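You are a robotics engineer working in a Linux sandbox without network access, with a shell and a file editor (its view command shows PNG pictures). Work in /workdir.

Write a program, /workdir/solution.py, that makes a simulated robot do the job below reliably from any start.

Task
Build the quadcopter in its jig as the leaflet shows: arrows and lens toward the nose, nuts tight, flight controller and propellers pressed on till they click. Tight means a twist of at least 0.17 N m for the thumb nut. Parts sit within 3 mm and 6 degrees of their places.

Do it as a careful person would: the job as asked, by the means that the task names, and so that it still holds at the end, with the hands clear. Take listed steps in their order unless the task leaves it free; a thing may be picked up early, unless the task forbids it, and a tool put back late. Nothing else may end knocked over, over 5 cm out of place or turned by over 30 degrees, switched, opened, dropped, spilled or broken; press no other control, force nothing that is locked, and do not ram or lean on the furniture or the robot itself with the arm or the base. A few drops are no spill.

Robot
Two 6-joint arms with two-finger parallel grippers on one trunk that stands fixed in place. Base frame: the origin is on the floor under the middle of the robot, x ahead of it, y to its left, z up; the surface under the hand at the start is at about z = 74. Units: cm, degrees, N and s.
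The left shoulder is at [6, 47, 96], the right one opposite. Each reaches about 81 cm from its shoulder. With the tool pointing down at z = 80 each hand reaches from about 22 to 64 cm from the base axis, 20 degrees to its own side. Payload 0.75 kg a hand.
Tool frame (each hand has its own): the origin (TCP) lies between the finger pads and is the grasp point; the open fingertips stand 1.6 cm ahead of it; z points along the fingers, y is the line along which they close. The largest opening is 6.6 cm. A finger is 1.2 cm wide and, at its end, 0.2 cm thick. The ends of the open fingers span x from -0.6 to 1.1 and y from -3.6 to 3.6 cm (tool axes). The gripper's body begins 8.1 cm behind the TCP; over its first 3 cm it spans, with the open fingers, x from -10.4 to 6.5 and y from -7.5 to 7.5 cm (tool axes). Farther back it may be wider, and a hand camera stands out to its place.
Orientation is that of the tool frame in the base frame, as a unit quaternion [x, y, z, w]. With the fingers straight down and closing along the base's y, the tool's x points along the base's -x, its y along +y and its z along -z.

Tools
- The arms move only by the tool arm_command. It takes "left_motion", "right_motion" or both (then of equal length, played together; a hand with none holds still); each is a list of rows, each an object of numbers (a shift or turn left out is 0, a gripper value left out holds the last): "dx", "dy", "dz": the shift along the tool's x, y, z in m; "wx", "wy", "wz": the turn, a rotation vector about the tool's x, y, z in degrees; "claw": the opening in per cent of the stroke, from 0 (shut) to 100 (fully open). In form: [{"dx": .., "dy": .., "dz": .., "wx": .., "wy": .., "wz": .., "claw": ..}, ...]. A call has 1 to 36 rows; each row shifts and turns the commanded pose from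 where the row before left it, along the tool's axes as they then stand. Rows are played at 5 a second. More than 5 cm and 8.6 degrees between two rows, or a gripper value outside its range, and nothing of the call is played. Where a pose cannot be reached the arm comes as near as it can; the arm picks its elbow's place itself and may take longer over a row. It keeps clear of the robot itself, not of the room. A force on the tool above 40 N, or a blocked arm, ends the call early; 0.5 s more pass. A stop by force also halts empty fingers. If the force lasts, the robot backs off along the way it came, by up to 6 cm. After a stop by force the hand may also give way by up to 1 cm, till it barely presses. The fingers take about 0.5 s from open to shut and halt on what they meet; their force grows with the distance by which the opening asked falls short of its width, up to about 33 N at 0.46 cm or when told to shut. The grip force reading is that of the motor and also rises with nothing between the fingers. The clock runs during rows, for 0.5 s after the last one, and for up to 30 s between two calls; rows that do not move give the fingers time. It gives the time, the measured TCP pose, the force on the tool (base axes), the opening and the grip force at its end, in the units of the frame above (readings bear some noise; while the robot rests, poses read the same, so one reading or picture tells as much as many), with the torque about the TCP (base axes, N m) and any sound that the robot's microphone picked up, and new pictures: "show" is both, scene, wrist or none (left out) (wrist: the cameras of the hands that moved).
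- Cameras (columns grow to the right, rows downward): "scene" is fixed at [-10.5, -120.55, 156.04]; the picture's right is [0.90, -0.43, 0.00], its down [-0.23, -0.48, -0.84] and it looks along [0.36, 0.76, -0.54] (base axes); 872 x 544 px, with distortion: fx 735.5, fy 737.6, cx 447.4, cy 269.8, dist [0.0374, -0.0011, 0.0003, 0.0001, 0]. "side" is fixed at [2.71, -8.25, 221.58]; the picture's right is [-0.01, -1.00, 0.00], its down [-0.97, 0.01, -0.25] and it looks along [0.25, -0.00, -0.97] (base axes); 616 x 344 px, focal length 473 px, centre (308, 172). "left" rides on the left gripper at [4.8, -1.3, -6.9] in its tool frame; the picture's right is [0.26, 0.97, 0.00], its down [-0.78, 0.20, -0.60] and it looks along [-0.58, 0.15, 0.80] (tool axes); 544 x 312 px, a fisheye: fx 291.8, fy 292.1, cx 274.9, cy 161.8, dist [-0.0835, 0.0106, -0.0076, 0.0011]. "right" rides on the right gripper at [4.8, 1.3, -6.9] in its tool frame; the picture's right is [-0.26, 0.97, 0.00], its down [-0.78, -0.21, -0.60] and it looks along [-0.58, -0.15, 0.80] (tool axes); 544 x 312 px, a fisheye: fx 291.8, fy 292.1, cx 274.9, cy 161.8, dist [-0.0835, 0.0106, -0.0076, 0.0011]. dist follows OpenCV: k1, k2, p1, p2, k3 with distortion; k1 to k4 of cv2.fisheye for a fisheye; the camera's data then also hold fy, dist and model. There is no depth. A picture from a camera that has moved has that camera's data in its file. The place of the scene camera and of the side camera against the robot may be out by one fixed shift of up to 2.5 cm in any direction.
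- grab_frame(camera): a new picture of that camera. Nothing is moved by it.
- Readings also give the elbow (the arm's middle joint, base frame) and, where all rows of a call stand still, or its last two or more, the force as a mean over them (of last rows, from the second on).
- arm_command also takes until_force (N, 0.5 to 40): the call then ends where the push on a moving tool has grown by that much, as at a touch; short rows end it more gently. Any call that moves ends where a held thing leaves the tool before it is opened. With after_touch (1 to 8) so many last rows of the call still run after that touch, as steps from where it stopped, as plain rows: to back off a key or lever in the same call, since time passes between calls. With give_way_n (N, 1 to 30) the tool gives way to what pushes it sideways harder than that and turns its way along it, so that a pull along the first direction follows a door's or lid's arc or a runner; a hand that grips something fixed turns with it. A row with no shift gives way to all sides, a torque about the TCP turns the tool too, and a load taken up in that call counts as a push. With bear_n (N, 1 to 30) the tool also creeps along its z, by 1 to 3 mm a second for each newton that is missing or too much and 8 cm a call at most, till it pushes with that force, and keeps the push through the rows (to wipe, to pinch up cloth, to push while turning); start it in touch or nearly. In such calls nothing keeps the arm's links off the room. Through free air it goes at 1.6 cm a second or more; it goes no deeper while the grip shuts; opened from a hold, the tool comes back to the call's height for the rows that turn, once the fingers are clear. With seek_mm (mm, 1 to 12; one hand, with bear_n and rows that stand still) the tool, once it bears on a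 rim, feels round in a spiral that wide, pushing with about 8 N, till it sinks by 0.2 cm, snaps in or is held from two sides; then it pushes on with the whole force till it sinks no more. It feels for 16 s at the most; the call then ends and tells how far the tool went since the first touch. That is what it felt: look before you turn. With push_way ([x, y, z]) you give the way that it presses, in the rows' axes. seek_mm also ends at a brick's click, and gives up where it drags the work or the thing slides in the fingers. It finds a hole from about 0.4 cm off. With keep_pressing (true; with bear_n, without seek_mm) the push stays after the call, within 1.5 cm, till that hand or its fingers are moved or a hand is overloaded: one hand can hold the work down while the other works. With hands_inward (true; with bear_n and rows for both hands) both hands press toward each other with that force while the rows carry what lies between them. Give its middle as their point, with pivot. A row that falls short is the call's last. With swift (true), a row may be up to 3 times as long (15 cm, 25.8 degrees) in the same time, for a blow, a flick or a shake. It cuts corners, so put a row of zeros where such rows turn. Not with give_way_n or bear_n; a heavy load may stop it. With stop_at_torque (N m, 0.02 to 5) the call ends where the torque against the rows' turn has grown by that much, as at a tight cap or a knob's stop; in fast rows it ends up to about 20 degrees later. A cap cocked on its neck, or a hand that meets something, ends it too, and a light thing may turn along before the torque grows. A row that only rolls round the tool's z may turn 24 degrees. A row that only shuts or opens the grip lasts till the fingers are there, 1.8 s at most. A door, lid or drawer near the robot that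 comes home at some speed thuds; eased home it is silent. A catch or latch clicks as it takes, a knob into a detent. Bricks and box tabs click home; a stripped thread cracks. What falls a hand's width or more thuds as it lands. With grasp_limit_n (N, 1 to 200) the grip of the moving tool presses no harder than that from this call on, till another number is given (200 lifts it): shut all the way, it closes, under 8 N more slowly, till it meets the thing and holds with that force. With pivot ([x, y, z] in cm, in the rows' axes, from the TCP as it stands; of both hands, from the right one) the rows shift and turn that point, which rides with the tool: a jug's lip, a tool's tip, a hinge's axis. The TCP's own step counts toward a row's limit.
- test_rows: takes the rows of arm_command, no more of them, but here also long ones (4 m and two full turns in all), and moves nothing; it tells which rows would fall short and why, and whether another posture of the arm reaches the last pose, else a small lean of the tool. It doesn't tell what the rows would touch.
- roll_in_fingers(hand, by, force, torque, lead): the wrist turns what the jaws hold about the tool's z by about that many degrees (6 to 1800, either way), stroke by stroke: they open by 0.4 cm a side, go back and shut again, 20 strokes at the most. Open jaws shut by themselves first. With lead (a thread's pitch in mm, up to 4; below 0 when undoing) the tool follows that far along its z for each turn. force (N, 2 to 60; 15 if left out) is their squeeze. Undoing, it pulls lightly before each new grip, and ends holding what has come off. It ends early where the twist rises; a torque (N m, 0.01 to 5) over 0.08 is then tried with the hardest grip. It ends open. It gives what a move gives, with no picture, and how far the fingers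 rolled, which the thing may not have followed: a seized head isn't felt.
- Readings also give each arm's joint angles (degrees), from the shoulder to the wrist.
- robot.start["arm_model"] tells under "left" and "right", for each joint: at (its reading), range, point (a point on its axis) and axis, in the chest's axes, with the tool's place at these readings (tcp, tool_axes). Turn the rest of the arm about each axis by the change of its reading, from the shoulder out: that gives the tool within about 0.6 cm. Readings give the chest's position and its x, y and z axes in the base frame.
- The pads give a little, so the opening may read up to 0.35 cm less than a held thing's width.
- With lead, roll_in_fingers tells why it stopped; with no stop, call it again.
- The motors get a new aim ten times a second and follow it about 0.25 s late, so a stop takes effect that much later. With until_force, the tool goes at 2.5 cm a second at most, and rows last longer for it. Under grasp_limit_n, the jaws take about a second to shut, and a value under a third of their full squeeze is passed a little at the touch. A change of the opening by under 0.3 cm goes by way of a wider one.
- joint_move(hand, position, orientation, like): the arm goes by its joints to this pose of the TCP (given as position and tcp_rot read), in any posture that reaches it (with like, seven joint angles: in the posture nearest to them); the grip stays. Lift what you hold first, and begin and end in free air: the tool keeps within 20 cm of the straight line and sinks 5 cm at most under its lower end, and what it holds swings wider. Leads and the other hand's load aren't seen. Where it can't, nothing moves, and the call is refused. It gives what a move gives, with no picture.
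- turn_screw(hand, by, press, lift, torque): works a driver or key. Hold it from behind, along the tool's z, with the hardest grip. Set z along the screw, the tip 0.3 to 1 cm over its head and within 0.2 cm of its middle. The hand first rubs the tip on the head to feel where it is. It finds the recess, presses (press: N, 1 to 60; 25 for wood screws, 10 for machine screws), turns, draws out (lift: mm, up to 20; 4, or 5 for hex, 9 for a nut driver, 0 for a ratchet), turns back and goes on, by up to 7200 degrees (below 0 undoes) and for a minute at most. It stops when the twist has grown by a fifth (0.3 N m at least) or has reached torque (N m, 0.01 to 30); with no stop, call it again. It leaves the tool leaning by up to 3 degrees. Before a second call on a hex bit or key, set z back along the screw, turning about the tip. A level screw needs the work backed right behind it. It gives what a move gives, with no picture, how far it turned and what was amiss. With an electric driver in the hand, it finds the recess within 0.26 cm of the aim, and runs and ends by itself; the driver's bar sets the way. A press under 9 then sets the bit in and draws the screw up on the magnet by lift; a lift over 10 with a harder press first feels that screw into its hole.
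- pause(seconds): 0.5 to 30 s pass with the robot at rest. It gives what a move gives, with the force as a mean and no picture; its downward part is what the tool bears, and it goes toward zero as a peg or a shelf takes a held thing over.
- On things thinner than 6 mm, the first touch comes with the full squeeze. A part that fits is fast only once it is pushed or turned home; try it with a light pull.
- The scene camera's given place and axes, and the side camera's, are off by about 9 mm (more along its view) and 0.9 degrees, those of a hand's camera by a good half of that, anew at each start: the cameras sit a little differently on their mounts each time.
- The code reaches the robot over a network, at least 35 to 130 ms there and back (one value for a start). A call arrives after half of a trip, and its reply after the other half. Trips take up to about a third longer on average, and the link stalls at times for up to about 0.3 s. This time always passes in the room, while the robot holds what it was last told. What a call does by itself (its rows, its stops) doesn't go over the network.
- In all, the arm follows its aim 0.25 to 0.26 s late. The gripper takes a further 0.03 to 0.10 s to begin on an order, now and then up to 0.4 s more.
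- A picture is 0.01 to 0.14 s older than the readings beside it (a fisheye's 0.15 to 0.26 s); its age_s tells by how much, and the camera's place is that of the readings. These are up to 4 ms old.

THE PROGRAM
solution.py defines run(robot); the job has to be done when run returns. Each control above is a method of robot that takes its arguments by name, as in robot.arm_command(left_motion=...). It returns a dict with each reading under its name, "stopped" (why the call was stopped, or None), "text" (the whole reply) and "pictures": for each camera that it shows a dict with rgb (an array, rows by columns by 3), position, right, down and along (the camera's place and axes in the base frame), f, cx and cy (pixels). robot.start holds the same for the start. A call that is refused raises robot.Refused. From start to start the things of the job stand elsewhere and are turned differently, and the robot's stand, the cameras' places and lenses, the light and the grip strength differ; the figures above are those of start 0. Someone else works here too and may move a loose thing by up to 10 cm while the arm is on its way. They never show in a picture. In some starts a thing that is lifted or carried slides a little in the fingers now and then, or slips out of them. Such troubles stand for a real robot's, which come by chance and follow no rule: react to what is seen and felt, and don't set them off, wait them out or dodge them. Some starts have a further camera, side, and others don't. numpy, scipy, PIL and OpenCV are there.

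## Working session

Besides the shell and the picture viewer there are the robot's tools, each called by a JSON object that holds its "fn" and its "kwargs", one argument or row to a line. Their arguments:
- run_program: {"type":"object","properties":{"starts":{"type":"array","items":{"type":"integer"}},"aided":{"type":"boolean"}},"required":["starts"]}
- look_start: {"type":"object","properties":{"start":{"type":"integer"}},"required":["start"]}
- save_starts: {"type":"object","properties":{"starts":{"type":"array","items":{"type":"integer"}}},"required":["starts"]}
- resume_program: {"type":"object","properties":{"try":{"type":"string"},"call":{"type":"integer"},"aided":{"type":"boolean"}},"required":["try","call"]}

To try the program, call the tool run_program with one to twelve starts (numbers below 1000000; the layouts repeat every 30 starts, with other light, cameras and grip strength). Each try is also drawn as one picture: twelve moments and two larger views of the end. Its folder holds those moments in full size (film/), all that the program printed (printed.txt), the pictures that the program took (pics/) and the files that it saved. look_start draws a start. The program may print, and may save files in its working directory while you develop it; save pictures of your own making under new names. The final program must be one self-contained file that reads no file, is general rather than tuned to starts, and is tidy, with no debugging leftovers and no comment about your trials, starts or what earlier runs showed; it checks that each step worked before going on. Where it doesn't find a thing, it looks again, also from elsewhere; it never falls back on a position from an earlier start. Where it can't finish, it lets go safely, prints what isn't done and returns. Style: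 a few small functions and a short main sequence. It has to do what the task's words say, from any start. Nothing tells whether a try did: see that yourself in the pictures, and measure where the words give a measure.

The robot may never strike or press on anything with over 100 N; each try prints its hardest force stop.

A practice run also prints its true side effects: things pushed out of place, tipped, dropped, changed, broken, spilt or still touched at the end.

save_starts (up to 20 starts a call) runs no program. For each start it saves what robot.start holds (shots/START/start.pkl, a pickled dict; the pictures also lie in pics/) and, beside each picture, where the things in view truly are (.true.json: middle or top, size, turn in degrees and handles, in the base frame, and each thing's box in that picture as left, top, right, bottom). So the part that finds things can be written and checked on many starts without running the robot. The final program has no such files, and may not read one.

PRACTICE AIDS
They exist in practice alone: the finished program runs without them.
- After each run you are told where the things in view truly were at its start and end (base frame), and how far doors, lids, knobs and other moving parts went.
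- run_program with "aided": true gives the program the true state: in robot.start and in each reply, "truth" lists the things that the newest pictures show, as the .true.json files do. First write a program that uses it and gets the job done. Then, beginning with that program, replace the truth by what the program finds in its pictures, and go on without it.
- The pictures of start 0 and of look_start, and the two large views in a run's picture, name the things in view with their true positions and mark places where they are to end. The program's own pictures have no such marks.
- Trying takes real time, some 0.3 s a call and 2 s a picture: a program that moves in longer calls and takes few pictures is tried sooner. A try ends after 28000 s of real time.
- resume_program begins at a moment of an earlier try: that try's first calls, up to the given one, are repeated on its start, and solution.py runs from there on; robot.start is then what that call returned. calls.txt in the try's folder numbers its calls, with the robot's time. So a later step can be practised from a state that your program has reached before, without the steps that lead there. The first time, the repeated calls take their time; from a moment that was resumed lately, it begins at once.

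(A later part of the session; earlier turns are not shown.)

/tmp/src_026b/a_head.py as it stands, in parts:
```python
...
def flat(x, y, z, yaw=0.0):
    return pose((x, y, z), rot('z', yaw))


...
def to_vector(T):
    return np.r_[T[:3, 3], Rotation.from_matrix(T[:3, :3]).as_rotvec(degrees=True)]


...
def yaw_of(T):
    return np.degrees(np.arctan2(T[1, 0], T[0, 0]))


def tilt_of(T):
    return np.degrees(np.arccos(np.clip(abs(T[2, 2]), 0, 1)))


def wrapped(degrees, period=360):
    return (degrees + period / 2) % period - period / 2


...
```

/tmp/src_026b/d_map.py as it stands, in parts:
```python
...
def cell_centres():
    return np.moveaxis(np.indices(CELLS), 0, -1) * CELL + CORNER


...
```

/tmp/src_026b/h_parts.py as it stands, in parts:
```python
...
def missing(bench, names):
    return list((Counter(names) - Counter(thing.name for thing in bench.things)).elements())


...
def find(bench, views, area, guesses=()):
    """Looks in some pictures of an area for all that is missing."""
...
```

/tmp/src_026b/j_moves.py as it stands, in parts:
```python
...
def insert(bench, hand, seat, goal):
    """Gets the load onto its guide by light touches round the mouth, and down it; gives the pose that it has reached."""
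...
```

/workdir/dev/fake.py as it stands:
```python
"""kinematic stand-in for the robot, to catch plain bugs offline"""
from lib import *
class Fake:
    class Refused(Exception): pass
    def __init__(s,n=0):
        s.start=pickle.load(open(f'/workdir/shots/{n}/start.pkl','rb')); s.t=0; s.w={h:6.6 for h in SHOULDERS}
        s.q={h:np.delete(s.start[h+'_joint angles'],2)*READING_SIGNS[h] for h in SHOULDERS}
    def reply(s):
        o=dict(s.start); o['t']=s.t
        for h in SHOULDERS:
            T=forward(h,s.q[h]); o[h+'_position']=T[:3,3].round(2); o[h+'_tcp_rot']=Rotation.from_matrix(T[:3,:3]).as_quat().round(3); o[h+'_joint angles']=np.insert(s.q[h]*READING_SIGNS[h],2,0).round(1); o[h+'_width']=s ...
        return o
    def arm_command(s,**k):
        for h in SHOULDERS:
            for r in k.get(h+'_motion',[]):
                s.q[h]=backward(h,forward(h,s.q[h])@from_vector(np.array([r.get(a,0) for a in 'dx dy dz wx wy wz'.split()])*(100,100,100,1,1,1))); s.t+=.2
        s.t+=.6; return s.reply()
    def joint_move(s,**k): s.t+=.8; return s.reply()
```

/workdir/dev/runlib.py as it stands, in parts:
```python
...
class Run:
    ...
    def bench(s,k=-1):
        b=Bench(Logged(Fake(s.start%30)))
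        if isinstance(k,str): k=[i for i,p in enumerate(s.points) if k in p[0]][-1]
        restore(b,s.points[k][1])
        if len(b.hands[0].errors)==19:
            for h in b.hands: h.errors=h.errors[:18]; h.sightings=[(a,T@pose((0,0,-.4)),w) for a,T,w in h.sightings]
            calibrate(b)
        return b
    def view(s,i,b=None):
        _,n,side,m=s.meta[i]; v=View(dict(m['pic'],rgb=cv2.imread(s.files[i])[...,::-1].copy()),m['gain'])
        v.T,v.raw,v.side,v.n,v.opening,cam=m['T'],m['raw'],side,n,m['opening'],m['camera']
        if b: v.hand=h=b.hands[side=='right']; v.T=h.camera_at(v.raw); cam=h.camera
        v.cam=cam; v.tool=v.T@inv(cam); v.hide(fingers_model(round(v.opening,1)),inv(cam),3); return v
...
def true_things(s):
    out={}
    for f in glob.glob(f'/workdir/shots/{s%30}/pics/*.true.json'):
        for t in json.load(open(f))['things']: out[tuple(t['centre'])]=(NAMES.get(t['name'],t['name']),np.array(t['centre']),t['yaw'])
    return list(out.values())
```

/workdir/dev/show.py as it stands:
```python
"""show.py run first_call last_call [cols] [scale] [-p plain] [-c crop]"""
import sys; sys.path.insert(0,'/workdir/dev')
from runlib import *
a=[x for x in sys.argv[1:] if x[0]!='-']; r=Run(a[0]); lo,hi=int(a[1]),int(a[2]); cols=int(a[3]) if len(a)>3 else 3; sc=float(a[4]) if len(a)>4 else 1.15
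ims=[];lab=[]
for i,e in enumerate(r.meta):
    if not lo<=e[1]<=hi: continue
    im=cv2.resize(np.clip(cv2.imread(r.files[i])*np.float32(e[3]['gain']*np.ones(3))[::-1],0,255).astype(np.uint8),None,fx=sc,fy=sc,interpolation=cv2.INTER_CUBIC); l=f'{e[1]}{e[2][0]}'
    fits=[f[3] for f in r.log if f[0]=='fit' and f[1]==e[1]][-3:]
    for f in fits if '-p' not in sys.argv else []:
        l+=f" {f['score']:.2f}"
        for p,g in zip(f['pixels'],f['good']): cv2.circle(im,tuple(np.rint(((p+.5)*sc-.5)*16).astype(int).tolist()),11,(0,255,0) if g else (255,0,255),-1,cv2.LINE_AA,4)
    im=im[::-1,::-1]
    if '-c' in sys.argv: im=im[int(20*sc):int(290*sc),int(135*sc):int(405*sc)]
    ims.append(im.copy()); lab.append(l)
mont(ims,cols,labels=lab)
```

```bash
cd /workdir; python3 - <<'E'
import json,glob
from collections import Counter
C=Counter()
for s in range(30):
    out={}
    for f in glob.glob(f'/workdir/shots/{s}/pics/*.true.json'):
        for t in json.load(open(f))['things']: out[tuple(t['centre'])]=t
    for t in out.values(): C[t['name'].replace('orange ','').replace('silver ','').replace('white ',''),t['centre'][2],t.get('tilt')]+=1
for k in sorted(C): print(k,C[k])
E
cat > dev/t_survey.py <<'E'
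"""t_survey.py [-v] starts: the survey's finds from the pictures of run 026"""
import sys; sys.path.insert(0,'/workdir/dev')
from runlib import *
import builtins
V='-v' in sys.argv
def print(*a,**k):
    if V or not str(a[0]).startswith('   '): builtins.print(*a,**k)
def load(s):
    r=Run(s if '_' in s else '026_start'+s); b=r.bench(0); n=r.points[0][1]['n']; vs=[r.view(i,b) for i,e in enumerate(r.meta) if e[1]<=n]; b.things=[b.jig]
    return r,b,vs
def check(b,s):
    tt=true_things(s); out=[]
    for t in b.things[1:]:
        c=t.middle; m=[(norm(c-p),p,y) for n,p,y in tt if n==t.name]
        if t.fixed: out.append(f'{t.name} {(inv(b.jig.T)@t.T)[:3,3].round(1)} {tilt_of(t.T):.1f}'); continue
        d,p,y=min(m,key=lambda a:a[0]) if m else (0,c,yaw_of(t.T)-90)
        e=wrapped(yaw_of(t.T)-y-(0 if 'arm' in t.name else 90),dict(spacer=1e-3,nut=1e-3,plate=90,propeller=180).get(t.kind,360))
        if d>.7 or abs(e)>3 or t.merit[0]<.25 or V: print(' ',t.name,np.round(t.merit,2),c.round(1),'err',(c-p).round(2),round(e,1),'tilt',to_vector(inv(flat(0,0,0,yaw_of(t.T)))@t.T)[3:5].round(1))
    print('  fixed',*out,'missing',missing(b,FIXTURES+PARTS))
if __name__=='__main__':
  for s in [a for a in sys.argv[1:] if a[0]!='-']:
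    r,b,vs=load(s); t=time.time()
    places = cell_centres()
    beyond = np.minimum(*(norm(places - shoulder[:2], axis=2) for shoulder in SHOULDERS.values())) - 75
    beyond = np.max([beyond, 25 - places[..., 0], abs(places[..., 1]) - 64], axis=0)
    find(b,vs,beyond<6); print(s,len(vs),'views',round(time.time()-t),'s'); check(b,r.start)
E
(python3 dev/t_survey.py 31 33 35 43 52 57 > /tmp/o1 2>&1 &  python3 dev/t_survey.py 32 34 39 50 55 59 > /tmp/o2 2>&1; wait); cat /tmp/o1 /tmp/o2
```

```text
('flight controller', 74.6, 0) 30
('motor arm', 75.8, 7) 70
('motor arm', 76.0, 5) 1
('motor arm', 76.1, 3) 1
('motor arm', 76.2, 3) 16
('motor arm', 76.3, 0) 32
('nose camera', 75.4, 0) 30
('power board', 74.8, 0) 30
('propeller', 74.9, 0) 111
('propeller', 75.0, 0) 1
('propeller', 75.0, 1) 4
('propeller', 75.0, 2) 1
('propeller', 75.0, 3) 1
('propeller', 75.0, 7) 1
('propeller', 75.0, 8) 1
('red spacer', 75.3, 0) 115
('red spacer', 75.8, 0) 5
('top plate', 74.7, 0) 30
   found [('rack', 0.86, [54.5, -15.1, 74.2]), ('leaflet', 0.64, [81.5, 10.4, 87.3]), ('rail', 0.51, [44.3, 35.1, 74.6])] missing []
   found [('white propeller', 0.77, [69.0, 45.7, 75.1]), ('top plate', 0.74, [34.7, 9.5, 74.8]), ('flight controller', 0.71, [38.8, -11.3, 74.6]), ('orange propeller', 0.65, [60.8, 33.5, 75.1]), ('white propeller', 0.64, [63.5, 16.2, 75.2]), ('orange propeller', 0.64, [52.9, -0.8, 75.1]), ('power board', 0.58, [41.5, -43.0, 74.8]), ('camera', 0.54, [39.6, -24.0, 75.2]), ('spacer', 0.51, [52.9, -28.5, 75.2]), ('nut', 0.5, [34.6, -32.1, 74.7]), ('nut', 0.5, [46.5, -8.9, 74.8]), ('silver arm', 0.49, [72.2, 38.5, 75.7]), ('orange arm', 0.46, [60.4, 51.4, 75.8]), ('nut', 0.43, [64.6, -30.6, 74.8]), ('orange arm', 0.37, [50.5, 38.4, 76.3]), ('nut', 0.36, [70.1, -22.0, 74.8]), ('silver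 arm', 0.36, [34.2, 34.2, 76.3]), ('spacer', 0.34, [42.9, -19.6, 75.2]), ('spacer', 0.31, [58.4, -31.2, 75.2]), ('spacer', 0.31, [44.0, -4.9, 75.2])] missing []
31 46 views 22 s
  white propeller [0.77] [69.  45.7 75.1] err [-0.5   0.46  0.19] 1.4 tilt [-3.5 -1.3]
  fixed rack [  3.4 -27.4  -0. ] 0.3 leaflet [23.  -2.4  0.5] 4.9 rail [-6.5 22.8 -0.1] 0.9 missing []
   found [('leaflet', 0.93, [73.3, 8.6, 87.2]), ('rack', 0.64, [49.4, -25.5, 74.3]), ('rail', 0.45, [39.5, 24.9, 74.7])] missing []
   found [('top plate', 0.72, [34.7, -27.7, 74.5]), ('white propeller', 0.68, [49.0, -44.9, 75.3]), ('orange propeller', 0.6, [60.9, -30.2, 75.2]), ('flight controller', 0.59, [49.9, -12.3, 74.6]), ('orange propeller', 0.53, [57.7, 25.9, 75.1]), ('silver arm', 0.52, [31.9, 10.3, 76.1]), ('white propeller', 0.51, [44.0, 16.6, 75.0]), ('nut', 0.51, [56.6, -20.0, 74.7]), ('camera', 0.48, [45.4, -28.0, 75.4]), ('silver arm', 0.47, [48.3, 28.5, 76.5]), ('nut', 0.45, [30.8, -19.6, 74.7]), ('nut', 0.43, [43.5, -42.2, 74.7]), ('power board', 0.41, [24.9, -9.0, 74.6]), ('nut', 0.36, [35.3, -39.5, 74.7]), ('spacer', 0.33, [55.6, -42.5, 75.2]), ('orange arm', 0.3, [43.4, 44.4, 75.7]), ('spacer', 0.3, [28.7, -0.3, 75.3]), ('orange arm', 0.28, [27.1, 29.5, 75.9]), ('spacer', 0.26, [48.4, -18.0, 75.7]), ('spacer', 0.22, [27.1, -23.6, 75.5])] missing []
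33 44 views 17 s
  spacer [0.22] [ 27.1 -23.6  75.5] err [ 0.19 -0.28  0.16] -0.0 tilt [-0.2 -0.3]
  fixed leaflet [19.9  7.6  0.3] 4.6 rack [  3.1 -27.6   0.1] 1.0 rail [-6.4 22.9  0.1] 1.9 missing []
   found [('leaflet', 0.9, [77.5, 6.6, 87.3]), ('rack', 0.87, [49.0, -20.6, 74.3]), ('rail', 0.4, [39.4, 29.8, 74.6])] missing []
   found [('top plate', 0.73, [33.7, -32.6, 74.6]), ('white propeller', 0.73, [62.9, 31.2, 75.0]), ('white propeller', 0.72, [71.2, -22.9, 75.2]), ('flight controller', 0.69, [31.4, 3.4, 74.6]), ('orange propeller', 0.66, [52.8, 25.1, 74.9]), ('orange propeller', 0.65, [40.9, -7.3, 75.0]), ('power board', 0.54, [35.5, -19.3, 74.7]), ('nut', 0.53, [55.9, -37.1, 74.8]), ('spacer', 0.52, [59.3, -29.5, 75.2]), ('nut', 0.51, [43.4, -36.6, 74.7]), ('silver arm', 0.48, [36.8, 48.7, 75.7]), ('nut', 0.47, [41.5, -29.3, 74.8]), ('silver arm', 0.43, [37.0, 33.7, 76.4]), ('camera', 0.43, [65.2, -5.5, 75.3]), ('nut', 0.39, [55.0, -21.4, 74.8]), ('spacer', 0.34, [27.6, -7.7, 75.4]), ('spacer', 0.33, [59.8, -17.6, 75.2]), ('orange arm', 0.31, [44.7, 29.0, 76.3]), ('orange arm', 0.28, [29.0, 20.0, 75.8]), ('spacer', 0.25, [62.5, 19.1, 75.1])] missing []
35 46 views 19 s
  spacer [0.25] [62.5 19.1 75.1] err [-0.05 -0.17 -0.19] 0.0 tilt [-0.5 -0.9]
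  fixed leaflet [24.1  0.1  0.5] 5.0 rack [  3.4 -27.5   0. ] 0.4 rail [-6.6 22.9 -0. ] 1.6 missing []
   found [('rack', 0.78, [54.1, -35.5, 74.3]), ('rail', 0.54, [44.4, 14.7, 74.6]), ('leaflet', 0.29, [80.8, -2.7, 87.2])] missing []
   found [('top plate', 0.77, [36.8, -60.7, 74.6]), ('white propeller', 0.72, [59.6, -46.2, 75.5]), ('white propeller', 0.59, [66.5, 29.1, 75.0]), ('orange propeller', 0.58, [75.8, -32.6, 75.1]), ('flight controller', 0.55, [65.5, -12.5, 74.5]), ('orange propeller', 0.54, [60.5, 5.3, 75.1]), ('silver arm', 0.5, [58.1, 19.8, 75.7]), ('power board', 0.46, [42.2, -33.5, 74.6]), ('nut', 0.46, [49.2, -26.3, 74.8]), ('nut', 0.44, [39.3, -42.1, 74.8]), ('nut', 0.42, [34.0, -35.2, 74.8]), ('nut', 0.42, [45.0, -47.1, 74.6]), ('silver arm', 0.39, [45.8, 18.5, 75.7]), ('camera', 0.36, [35.4, -5.2, 75.3]), ('spacer', 0.29, [47.2, -54.5, 75.0]), ('orange arm', 0.29, [43.3, 4.6, 76.0]), ('spacer', 0.27, [60.5, -32.2, 75.4]), ('spacer', 0.23, [40.2, -26.4, 75.1]), ('spacer', 0.23, [61.9, -24.8, 75.3]), ('orange arm', 0.21, [35.4, 18.4, 76.3])] missing []
43 42 views 19 s
  white propeller [0.72] [ 59.6 -46.2  75.5] err [-0.27 -0.37  0.6 ] 0.6 tilt [ 1.1 -1.8]
  spacer [0.23] [ 40.2 -26.4  75.1] err [-0.29 -0.09 -0.18] -0.0 tilt [-0.8 -0.3]
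  spacer [0.23] [ 61.9 -24.8  75.3] err [-0.35 -0.19  0.02] 0.0 tilt [ 0.  -0.2]
  orange arm [0.21] [35.4 18.4 76.3] err [-0.06 -0.06  0.  ] 0.1 tilt [-0.4  0.2]
  fixed rack [  3.3 -27.4   0. ] 0.9 rail [-6.5 22.8 -0.1] 0.4 leaflet [22.7  6.7  0.2] 4.2 missing []
   found [('leaflet', 0.69, [77.6, 1.9, 87.3]), ('rack', 0.68, [54.1, -25.3, 74.0]), ('rail', 0.53, [43.9, 25.1, 74.5])] missing []
   found [('orange propeller', 0.65, [67.1, 37.0, 74.7]), ('white propeller', 0.63, [35.3, 11.7, 75.2]), ('nut', 0.56, [59.2, -12.8, 74.8]), ('flight controller', 0.54, [39.3, -37.3, 74.7]), ('top plate', 0.53, [39.6, -26.3, 74.4]), ('orange propeller', 0.51, [62.2, -30.3, 74.8]), ('silver arm', 0.5, [43.8, 40.5, 75.7]), ('camera', 0.49, [35.7, -45.7, 75.3]), ('nut', 0.47, [31.3, -43.8, 74.7]), ('power board', 0.44, [33.1, -10.1, 74.7]), ('nut', 0.43, [33.7, 0.7, 74.8]), ('nut', 0.41, [46.0, -15.8, 74.8]), ('white propeller', 0.41, [50.7, -20.3, 74.9]), ('silver arm', 0.4, [59.7, 14.9, 75.8]), ('spacer', 0.34, [61.0, -41.5, 75.1]), ('orange arm', 0.34, [59.9, 24.3, 75.6]), ('spacer', 0.31, [42.3, 17.9, 75.2]), ('spacer', 0.28, [53.1, -29.3, 75.6]), ('spacer', 0.25, [63.7, 6.0, 75.1]), ('orange arm', 0.16, [32.2, 28.1, 76.2])] missing []
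52 46 views 17 s
  orange propeller [0.65] [67.1 37.  74.7] err [-0.7   0.4  -0.17] -0.2 tilt [-2.   0.4]
  silver arm [0.5] [43.8 40.5 75.7] err [-0.68  0.35 -0.08] -0.1 tilt [ 1.2 -6.6]
  orange arm [0.16] [32.2 28.1 76.2] err [-0.6   0.35 -0.08] -0.3 tilt [-1.2 -0.4]
  fixed leaflet [19.7 -1.   0.4] 4.8 rack [  3.4 -27.5  -0.3] 1.0 rail [-6.5 22.9 -0.1] 1.2 missing []
   found [('leaflet', 0.57, [80.7, -3.5, 87.4]), ('rack', 0.57, [54.2, -31.1, 74.1]), ('rail', 0.54, [44.9, 19.3, 74.5])] missing []
   found [('top plate', 0.59, [47.0, -20.2, 74.6]), ('flight controller', 0.54, [37.9, -53.0, 74.4]), ('orange propeller', 0.52, [60.7, 26.4, 75.2]), ('white propeller', 0.51, [44.6, -49.3, 74.9]), ('white propeller', 0.49, [49.8, 10.6, 75.0]), ('camera', 0.49, [64.7, -43.3, 75.2]), ('silver arm', 0.46, [41.5, 23.9, 76.3]), ('nut', 0.46, [62.7, -23.4, 74.8]), ('nut', 0.44, [59.6, -57.5, 74.7]), ('orange propeller', 0.43, [56.8, -37.3, 74.9]), ('nut', 0.41, [35.2, -33.6, 74.6]), ('power board', 0.4, [35.1, -18.4, 74.9]), ('nut', 0.4, [45.2, -37.6, 74.7]), ('silver arm', 0.38, [64.0, 5.6, 76.2]), ('spacer', 0.26, [41.2, -31.6, 75.0]), ('orange arm', 0.26, [50.6, 35.5, 75.8]), ('spacer', 0.25, [34.4, -25.9, 75.1]), ('spacer', 0.24, [41.1, -43.5, 75.1]), ('orange arm', 0.23, [33.5, 28.6, 75.8]), ('spacer', 0.21, [45.9, -28.1, 75.1])] missing []
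57 65 views 19 s
  flight controller [0.54] [ 37.9 -53.   74.4] err [-0.58 -0.4  -0.2 ] -0.4 tilt [-0.9  0.7]
  orange propeller [0.52] [60.7 26.4 75.2] err [ 0.5  -0.56  0.32] -0.3 tilt [2.5 1.3]
  white propeller [0.51] [ 44.6 -49.3  74.9] err [-0.54 -0.56 -0.02] -0.9 tilt [-2.3  1.5]
  camera [0.49] [ 64.7 -43.3  75.2] err [-0.5  -0.75 -0.21] -0.7 tilt [-1.7  0.3]
  orange propeller [0.43] [ 56.8 -37.3  74.9] err [-0.39 -0.69  0.03] -0.9 tilt [-0.9 -0.1]
  silver arm [0.38] [64.   5.6 76.2] err [ 0.22 -0.73 -0.05] -1.1 tilt [-1.7 -2.7]
  orange arm [0.26] [50.6 35.5 75.8] err [ 0.59 -0.5  -0.04] -0.4 tilt [ 0.4 -6.9]
  spacer [0.24] [ 41.1 -43.5  75.1] err [-0.44 -0.45 -0.24] 0.0 tilt [-0.2 -2. ]
  orange arm [0.23] [33.5 28.6 75.8] err [ 0.45 -0.24 -0.03] -0.6 tilt [ 0.8 -6.8]
  spacer [0.21] [ 45.9 -28.1  75.1] err [-0.12 -0.5  -0.24] 0.0 tilt [ 0.6 -0.2]
  fixed leaflet [22.5  0.9  0.4] 3.5 rack [  3.5 -27.5  -0.2] 0.6 rail [-6.4 22.8 -0.1] 1.2 missing []
   found [('rack', 0.7, [54.1, -15.3, 74.1]), ('rail', 0.65, [43.8, 35.1, 74.5]), ('leaflet', 0.42, [81.4, 12.3, 87.6])] missing []
    rejected orange arm 0.08 [49.4 40.9 75.8]
   found [('white propeller', 0.67, [67.6, 45.4, 75.7]), ('top plate', 0.65, [32.2, -28.0, 74.7]), ('white propeller', 0.61, [61.3, -39.3, 75.5]), ('camera', 0.6, [31.1, -15.8, 75.2]), ('flight controller', 0.58, [72.2, -19.9, 74.6]), ('silver arm', 0.56, [59.1, 45.3, 75.8]), ('orange propeller', 0.56, [64.8, 19.0, 75.2]), ('orange propeller', 0.54, [65.7, -20.3, 75.2]), ('silver arm', 0.53, [40.5, 50.8, 75.8]), ('power board', 0.5, [34.6, 6.5, 74.7]), ('nut', 0.45, [39.8, -36.5, 74.9]), ('nut', 0.41, [50.0, -3.8, 74.8]), ('nut', 0.4, [34.5, -3.2, 74.8]), ('nut', 0.39, [47.3, -19.6, 74.7]), ('orange arm', 0.34, [49.4, 41.0, 75.9]), ('spacer',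 0.3, [54.8, -18.3, 75.8]), ('spacer', 0.29, [40.5, -25.0, 75.2]), ('spacer', 0.24, [46.3, -27.2, 75.2]), ('spacer', 0.22, [66.0, -5.3, 75.2])] missing ['orange arm']
32 67 views 22 s
  white propeller [0.67] [67.6 45.4 75.7] err [-0.77  0.68  0.79] 0.4 tilt [-1.6  0.7]
  silver arm [0.56] [59.1 45.3 75.8] err [-0.76  0.43  0.05] 0.2 tilt [ 0.5 -6.9]
  orange propeller [0.56] [64.8 19.  75.2] err [-0.57  0.53  0.24] 0.7 tilt [-1.1 -1.6]
  silver arm [0.53] [40.5 50.8 75.8] err [-0.81  0.19  0.04] 0.5 tilt [-0.6 -6.9]
  orange arm [0.34] [49.4 41.  75.9] err [-0.76  0.27  0.05] 0.7 tilt [-0.6 -6.2]
  spacer [0.24] [ 46.3 -27.2  75.2] err [-0.35  0.17 -0.13] -0.0 tilt [ 0.5 -0.4]
  spacer [0.22] [66.  -5.3 75.2] err [-0.4   0.34 -0.08] 0.0 tilt [-0.3 -0.7]
  fixed rack [  3.3 -27.6  -0.2] 0.1 rail [-6.6 22.8 -0.1] 0.3 leaflet [23.8  0.3  0.5] 3.2 missing ['orange arm']
   found [('leaflet', 0.83, [70.9, 18.5, 87.5]), ('rack', 0.76, [49.2, -20.2, 74.2]), ('rail', 0.62, [38.6, 30.1, 74.5])] missing []
   found [('top plate', 0.71, [36.4, -24.7, 74.6]), ('white propeller', 0.69, [67.9, -27.5, 75.2]), ('silver arm', 0.65, [29.8, 42.1, 75.8]), ('orange propeller', 0.64, [56.2, -22.0, 75.0]), ('flight controller', 0.63, [28.3, 1.0, 74.6]), ('white propeller', 0.59, [50.2, 39.8, 75.3]), ('orange propeller', 0.57, [29.8, 17.5, 75.1]), ('power board', 0.54, [32.3, -8.0, 74.7]), ('nut', 0.5, [60.9, -31.0, 74.8]), ('nut', 0.46, [34.8, -33.0, 74.8]), ('nut', 0.43, [41.8, -12.0, 74.8]), ('camera', 0.41, [52.9, -8.2, 75.3]), ('silver arm', 0.39, [55.3, 16.2, 76.1]), ('nut', 0.37, [24.8, -12.6, 74.6]), ('spacer', 0.33, [54.5, -43.1, 75.2]), ('spacer', 0.31, [56.2, -38.8, 75.3]), ('orange arm', 0.3, [63.7, 44.0, 76.0]), ('spacer', 0.29, [30.9, -33.8, 75.1]), ('orange arm', 0.28, [46.9, 22.3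, 76.1]), ('spacer', 0.26, [56.5, -13.7, 75.3])] missing []
34 66 views 20 s
  silver arm [0.65] [29.8 42.1 75.8] err [-1.14  0.25 -0.01] 0.8 tilt [ 0.3 -6.4]
  white propeller [0.59] [50.2 39.8 75.3] err [-0.91  0.39  0.43] 1.5 tilt [1.7 0.8]
  orange propeller [0.57] [29.8 17.5 75.1] err [-0.65  0.1   0.24] 0.9 tilt [-0.2  0.3]
  silver arm [0.39] [55.3 16.2 76.1] err [-0.68  0.39 -0.14] 0.6 tilt [-0.6 -2.1]
  orange arm [0.3] [63.7 44.  76. ] err [-0.99  0.54  0.18] 0.8 tilt [-1.1 -7. ]
  orange arm [0.28] [46.9 22.3 76.1] err [-0.84  0.31 -0.07] 0.3 tilt [-0.6 -2.6]
  fixed leaflet [18.3 12.   0.6] 4.4 rack [  3.5 -27.6  -0.1] 1.0 rail [-6.5 22.8 -0.1] 0.7 missing []
   found [('leaflet', 0.83, [73.2, 6.9, 87.2]), ('rack', 0.64, [54.0, -20.5, 73.9]), ('rail', 0.51, [43.8, 29.8, 74.6])] missing []
   found [('top plate', 0.74, [65.3, -36.1, 74.4]), ('white propeller', 0.68, [57.2, -25.1, 74.9]), ('white propeller', 0.63, [57.7, 50.5, 74.9]), ('orange propeller', 0.62, [66.1, 36.9, 75.0]), ('orange propeller', 0.61, [36.0, -9.2, 74.9]), ('flight controller', 0.56, [34.1, -29.9, 74.4]), ('silver arm', 0.54, [30.5, 31.9, 75.8]), ('power board', 0.53, [44.9, -22.8, 74.4]), ('silver arm', 0.5, [42.6, 46.4, 75.6]), ('nut', 0.48, [48.3, -34.0, 74.6]), ('nut', 0.45, [37.9, -36.4, 74.6]), ('nut', 0.41, [65.2, -25.9, 74.7]), ('nut', 0.38, [35.7, 1.0, 74.8]), ('camera', 0.33, [51.9, -6.5, 75.1]), ('spacer', 0.28, [61.6, -10.2, 75.1]), ('spacer', 0.27, [47.4, -8.0, 75.2]), ('orange arm', 0.26, [41.3, 18.6, 76.1]), ('orange arm', 0.25, [53.4, 27.4, 76.3]), ('spacer', 0.23, [45.7, -14.5, 75.1]), ('spacer', 0.22, [44.0, -8.8, 75.1])] missing []
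39 64 views 19 s
  white propeller [0.68] [ 57.2 -25.1  74.9] err [-0.71 -0.14 -0.01] 1.0 tilt [-3.7 -0.8]
  camera [0.33] [51.9 -6.5 75.1] err [-0.65 -0.08 -0.26] -0.0 tilt [ 0.9 -0.9]
  spacer [0.27] [47.4 -8.  75.2] err [-0.71 -0.04 -0.15] -0.0 tilt [ 0.4 -0. ]
  orange arm [0.25] [53.4 27.4 76.3] err [-0.7  -0.14 -0.01] -0.3 tilt [ 0.6 -0.4]
  spacer [0.23] [ 45.7 -14.5  75.1] err [-0.52 -0.14 -0.22] 0.0 tilt [-0.2 -0.2]
  spacer [0.22] [44.  -8.8 75.1] err [-0.59 -0.1  -0.16] 0.0 tilt [-0.1 -0.5]
  fixed leaflet [15.6  0.   0.2] 4.1 rack [  3.7 -27.5  -0.3] 0.8 rail [-6.5 22.9 -0. ] 2.1 missing []
   found [('leaflet', 0.85, [72.8, -7.2, 87.3]), ('rack', 0.53, [49.5, -30.9, 73.6]), ('rail', 0.5, [40.1, 19.5, 74.4])] missing []
    rejected silver arm 0.08 [68.  61.6 76. ]
    rejected silver arm 0.07 [72.8 62.  76. ]
    rejected silver arm 0.07 [75.6 62.  76. ]
    rejected silver arm 0.07 [68.4 62.  76. ]
   found [('flight controller', 0.67, [38.1, -23.0, 74.5]), ('top plate', 0.66, [34.2, -36.7, 74.4]), ('white propeller', 0.64, [54.4, -34.5, 75.3]), ('white propeller', 0.58, [47.6, 9.7, 75.2]), ('orange propeller', 0.51, [64.0, 24.2, 75.3]), ('camera', 0.51, [65.9, -38.6, 75.0]), ('nut', 0.46, [39.2, -50.5, 74.7]), ('silver arm', 0.44, [50.8, 17.2, 76.2]), ('power board', 0.42, [28.4, -25.5, 74.6]), ('nut', 0.42, [53.1, -44.1, 74.6]), ('nut', 0.42, [36.0, -45.8, 74.6]), ('spacer', 0.4, [29.7, -6.8, 75.3]), ('orange propeller', 0.38, [49.0, -16.6, 75.0]), ('nut', 0.34, [30.9, -15.2, 74.7]), ('spacer', 0.31, [45.3, -27.1, 75.1]), ('orange arm', 0.31, [33.0, 5.2, 75.8]), ('orange arm', 0.28, [33.7, 30.3, 75.8]), ('spacer', 0.27, [55.8, -21.3, 75.2]), ('spacer', 0.26, [40.3, -46.4, 75.1])] missing ['silver arm']
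50 65 views 20 s
  white propeller [0.64] [ 54.4 -34.5  75.3] err [-0.14 -0.74  0.35] -0.6 tilt [1.8 1.8]
  white propeller [0.58] [47.6  9.7 75.2] err [ 0.5  -0.64  0.27] -0.6 tilt [2.5 0.4]
  orange propeller [0.51] [64.  24.2 75.3] err [ 0.6  -0.67  0.36] -1.7 tilt [-1.7  0.4]
  camera [0.51] [ 65.9 -38.6  75. ] err [-0.41 -0.87 -0.37] -1.4 tilt [0.7 1.4]
  silver arm [0.44] [50.8 17.2 76.2] err [ 0.56 -0.49 -0.14] -0.2 tilt [ 0.1 -0.1]
  orange propeller [0.38] [ 49.  -16.6  75. ] err [-0.07 -0.7  -0.01] -0.6 tilt [-2.8 -5.8]
  orange arm [0.28] [33.7 30.3 75.8] err [ 0.77 -0.22  0.  ] -0.7 tilt [ 0.6 -6.8]
  fixed leaflet [18.8 -3.6  0.6] 6.3 rack [  3.6 -27.5  -0.6] 2.3 rail [-6.5 22.8 -0.2] 0.3 missing ['silver arm']
   found [('rack', 0.89, [49.8, -30.7, 74.3]), ('leaflet', 0.85, [77.1, 0.8, 87.3]), ('rail', 0.76, [39.9, 19.6, 74.6])] missing []
   found [('orange propeller', 0.75, [42.4, -48.4, 75.0]), ('flight controller', 0.72, [60.5, -14.6, 74.4]), ('white propeller', 0.72, [62.8, 1.6, 74.9]), ('white propeller', 0.71, [73.5, -29.7, 74.9]), ('top plate', 0.68, [40.8, -30.0, 74.6]), ('orange propeller', 0.64, [52.7, 11.7, 74.8]), ('power board', 0.55, [31.8, -18.9, 74.8]), ('silver arm', 0.54, [60.7, 25.2, 75.9]), ('nut', 0.52, [30.2, -37.8, 74.8]), ('nut', 0.47, [33.3, -30.3, 74.7]), ('nut', 0.47, [60.7, -32.5, 74.7]), ('silver arm', 0.46, [46.2, 33.8, 75.8]), ('spacer', 0.44, [46.8, -52.5, 75.1]), ('nut', 0.43, [28.7, -43.8, 74.8]), ('spacer', 0.42, [45.0, -42.0, 75.2]), ('spacer', 0.41, [28.5, -7.8, 75.3]), ('camera', 0.39, [60.4, -40.4, 75.3]), ('orange arm', 0.32, [30.3, 39.0, 75.9]), ('spacer', 0.29, [26.6, -50.2, 75.3]), ('orange arm', 0.29, [36.5, 8.3, 76.1])] missing []
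55 48 views 20 s
  fixed rack [  3.5 -27.5   0. ] 1.0 leaflet [23.2  4.2  0.5] 5.0 rail [-6.5 22.8 -0.1] 1.6 missing []
   found [('leaflet', 0.88, [75.7, -2.7, 87.5]), ('rack', 0.77, [50.3, -30.4, 74.2]), ('rail', 0.47, [39.9, 20.0, 74.7])] missing []
   found [('top plate', 0.75, [37.0, -49.1, 74.8]), ('orange propeller', 0.72, [70.9, -36.6, 75.5]), ('white propeller', 0.7, [59.7, -28.6, 75.3]), ('white propeller', 0.67, [67.5, 26.9, 75.4]), ('flight controller', 0.65, [63.5, -2.7, 74.6]), ('orange propeller', 0.64, [55.8, 17.0, 75.3]), ('nut', 0.58, [33.2, -33.1, 75.0]), ('spacer', 0.52, [45.6, -43.3, 75.4]), ('nut', 0.51, [55.7, -15.7, 75.0]), ('power board', 0.47, [33.7, -23.2, 74.8]), ('camera', 0.45, [31.9, -7.6, 75.3]), ('nut', 0.45, [51.0, -18.0, 74.9]), ('silver arm', 0.44, [45.3, 44.7, 76.0]), ('spacer', 0.42, [28.0, -35.2, 75.5]), ('silver arm', 0.41, [42.7, 24.9, 76.4]), ('nut', 0.41, [30.2, -15.4, 74.8]), ('spacer', 0.37, [33.9, -38.9, 75.3]), ('orange arm', 0.32, [35.5, 24.8, 76.4]), ('orange arm', 0.3, [44.0, 9.0, 76.2]), ('spacer', 0.25, [36.0, -15.6, 75.2])] missing []
59 69 views 17 s
  top plate [0.75] [ 37.  -49.1  74.8] err [0.85 0.1  0.08] -0.1 tilt [ 0.2 -0.4]
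  orange propeller [0.72] [ 70.9 -36.6  75.5] err [0.75 0.33 0.57] -0.5 tilt [-2.5  0.2]
  white propeller [0.7] [ 59.7 -28.6  75.3] err [0.73 0.13 0.44] 1.0 tilt [-1.  -0.3]
  white propeller [0.67] [67.5 26.9 75.4] err [0.28 0.38 0.52] 0.4 tilt [-2.7  0.4]
  flight controller [0.65] [63.5 -2.7 74.6] err [0.65 0.37 0.01] 0.3 tilt [1.  0.1]
  spacer [0.52] [ 45.6 -43.3  75.4] err [0.87 0.17 0.14] 0.0 tilt [ 0.1 -0.1]
  power board [0.47] [ 33.7 -23.2  74.8] err [ 0.79  0.18 -0.01] 0.4 tilt [-0.1  0. ]
  spacer [0.42] [ 28.  -35.2  75.5] err [0.77 0.05 0.17] 0.0 tilt [0.6 0.6]
  spacer [0.37] [ 33.9 -38.9  75.3] err [ 0.84 -0.   -0.02] -0.0 tilt [-1.1 -0.7]
  fixed leaflet [21.9  0.1  0.5] 3.7 rack [  3.5 -27.6  -0. ] 0.3 rail [-6.6 22.9  0. ] 0.9 missing []
```

```bash
cd /workdir; sed -i "s/    if V or not str(a\[0\]).startswith('   '): builtins.print(\*a,\*\*k)/    if V or not str(a[0]).startswith('   '): builtins.print(*a,**k)\nimport lib; lib.print=print/" dev/t_survey.py; grep -n -A22 "mount orange propeller" runs/026_start55/trace.txt | head -50 | cut -c1-150; sed -n '/^\[.*ready 0/,+24p' runs/026_start35/trace.txt | head -40 | cut -c1-150
```

```text
740:  mount orange propeller [ 42.4 -48.3] 1.5 right 7 [ 9.  -9.   4.6  0.   0.  45. ]
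741-    see orange propeller 0.84 216 [ 0.17 -0.12  0.13 -2.34 -0.11  0.27]
742-    see orange propeller 0.88 290 [-0.13  0.03  0.21 -1.43  2.04 -0.17]
743-    miss [-0.7 -0.3 -0.4]
744-    see orange propeller 0.86 344 [-0.01  0.01  0.02  0.06  0.17 -0.01]
745-    opening 1.49 held [ 0.05  0.04  0.08  0.11 -0.06 -0.2 ]
746-    load [0.15, 0.9] 160 [ 0.04  0.05  0.05 -0.06  0.74  0.  ]
747-[1654] t=2070 picked orange propeller
748-    load [0.6, 0.6] 147 [-0.  0.  0. -0. -0.  0.]
749-    jig 0.62 479 [-0.03 -0.11 -0.02 -0.05 -0.07  0.07]
750-    carrier 0.53 400 [-0.06  0.01 -0.02  0.03  0.09 -1.43]
751-    lower 0.35 [-0.9 -0.8 -1.6] [-3.5, -2.7, 2.3]
752-    load [0.64, 0.65] 147 [ 0.  0.  0. -0. -0.  0.]
753-    jig 0.59 491 [-0.02 -0.11 -0.02  0.   -0.04  0.06]
754-    carrier 0.53 435 [-0.06  0.01 -0.02  0.02  0.06 -1.39]
755-    lower 0.35 [ 0.1  0.3 -0. ] [0.4, 0.5, 2.6]
756-    load [0.6, 0.59] 146 [-0. -0.  0. -0.  0. -0.]
757-    jig 0.59 486 [-0.03 -0.1  -0.02 -0.01 -0.05  0.05]
758-    carrier 0.49 434 [-0.04 -0.   -0.02  0.07  0.04 -1.43]
759-    lower -0.35 [ 1.1 -0.2  4.2] [3.2, 1.2, 9.2]
760-   mouth lies deeper by -0.12
761-    lower -0.37 [1.1 1.  3.9] [-0.2, 0.4, 6.9]
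762-   attempt 0 offset [0.3 0.2] depth -0.02
--
840:  mount orange propeller [59.8 13.1] 5.0 left 29 [-9.   9.   4.6  0.   0.  45. ]
841-    see orange propeller 0.89 225 [ 0.05  0.02  0.08  0.33  1.27 -0.17]
842-    see orange propeller 0.92 339 [ 0.11  0.01 -0.    0.22  0.15 -0.07]
843-    miss [0.1 0.2 0.1]
844-    see orange propeller 0.82 359 [-0.01  0.02 -0.04 -0.06 -0.07  0.01]
845-    opening 1.49 held [-0.01  0.   -0.03 -0.02 -0.14  0.17]
846-    load [0.83, 0.89] 286 [ 0.01 -0.01  0.   -0.01  0.14 -0.02]
847-[1753] t=2173 picked orange propeller
848-    load [0.8, 0.82] 294 [ 0. -0.  0.  0. -0.  0.]
849-    jig 0.69 757 [-0.04 -0.01  0.05  0.07 -0.02  0.02]
850-    carrier 0.53 116 [ 0.01  0.02 -0.01 -0.02  0.    0.53]
851-    lower 0.35 [-0.4 -1.   0.5] [0.4, -0.3, 1.9]
852-    load [0.8, 0.78] 293 [ 0. -0.  0.  0. -0.  0.]
853-    jig 0.67 788 [-0.04 -0.05  0.05  0.03 -0.03  0.01]
854-    carrier 0.53 155 [-0.    0.02 -0.01 -0.05  0.    0.59]
855-    lower 0.35 [-0.2 -0.5 -0. ] [0.3, -1.2, 1.6]
856-    load [0.8, 0.79] 293 [ 0. -0.  0.  0. -0.  0.]
857-    jig 0.66 790 [-0.02 -0.02  0.05  0.07 -0.01  0.01]
858-    carrier 0.54 143 [ 0.01  0.01 -0.01 -0.03  0.01  0.69]
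859-    lower -0.35 [ 0.4 -1.4  5.3] [-0.3, -1.8, 8.2]
860-   mouth lies deeper by -0.16
861-    lower -0.37 [ 0.  -1.   0.2] [0.2, 0.7, 2.2]
862-    lower -0.70 [-0.1 -0.9  0.2] [1.0, -1.3, 1.9]
[144] t=232 ready 0
  mount silver arm [40.5 49.9] 0.0 left 0 [ 2.6  2.6  2.1  0.   0.  45. ]
    see silver arm 0.89 274 [ 0.09 -0.02  0.22 -2.18  0.47  0.35]
    see silver arm 0.74 383 [-0.06 -0.01 -0.17 -2.    0.71 -0.29]
    miss [ 0.6 -0.3  0.7]
    see silver arm 0.64 457 [-0.08 -0.04 -0.14 -1.29  0.75 -0.15]
    opening 1.34 held [-0.07 -0.08 -0.11 -1.5   0.93 -0.1 ]
    load [0.47, 0.86] 323 [ 0.01  0.03 -0.01 -0.76 -0.72  0.21]
[155] t=274 picked silver arm
    load [0.63, 0.68] 258 [-0. -0. -0.  0. -0. -0.]
    jig 0.8 699 [ 0.02 -0.01 -0.01 -0.11 -0.13 -0.01]
    lower 0.35 [-0.7 -1.  -0.1] [1.0, -1.2, 2.6]
    load [0.64, 0.69] 252 [-0. -0. -0.  0. -0. -0.]
    jig 0.8 658 [ 0.01 -0.01  0.01 -0.1  -0.06  0.07]
    lower 0.35 [0.9 0.7 0.5] [-0.1, -1.2, 2.0]
    load [0.6, 0.66] 260 [-0. -0. -0.  0. -0. -0.]
    jig 0.81 614 [ 0.03 -0.02 -0.   -0.11 -0.09  0.02]
    lower -0.35 [ 0.3 -0.8  2.1] [0.6, -1.3, 4.5]
    lower -0.60 [ 0.6 -0.9  4.3] [-3.3, 2.9, 7.7]
   mouth lies deeper by 0.19
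    lower -0.37 [ 0.3 -0.   0.8] [0.8, -0.9, 1.8]
    lower -0.70 [ 0.3 -0.4 -0.5] [0.4, -0.9, 1.9]
    lower -1.50 [-0.2  0.2 -1.3] [-1.0, 1.6, 1.3]
    lower -2.50 [ 0.1 -0.1 -0.4] [0.8, -0.7, 2.9]
    lower -3.50 [ 0.2 -0.2  0.1] [1.3, -0.5, 1.9]
```

```bash
cd /workdir; python3 dev/show.py 026_start55 1746 1753 2 1.6
```

```text
(no output)
```

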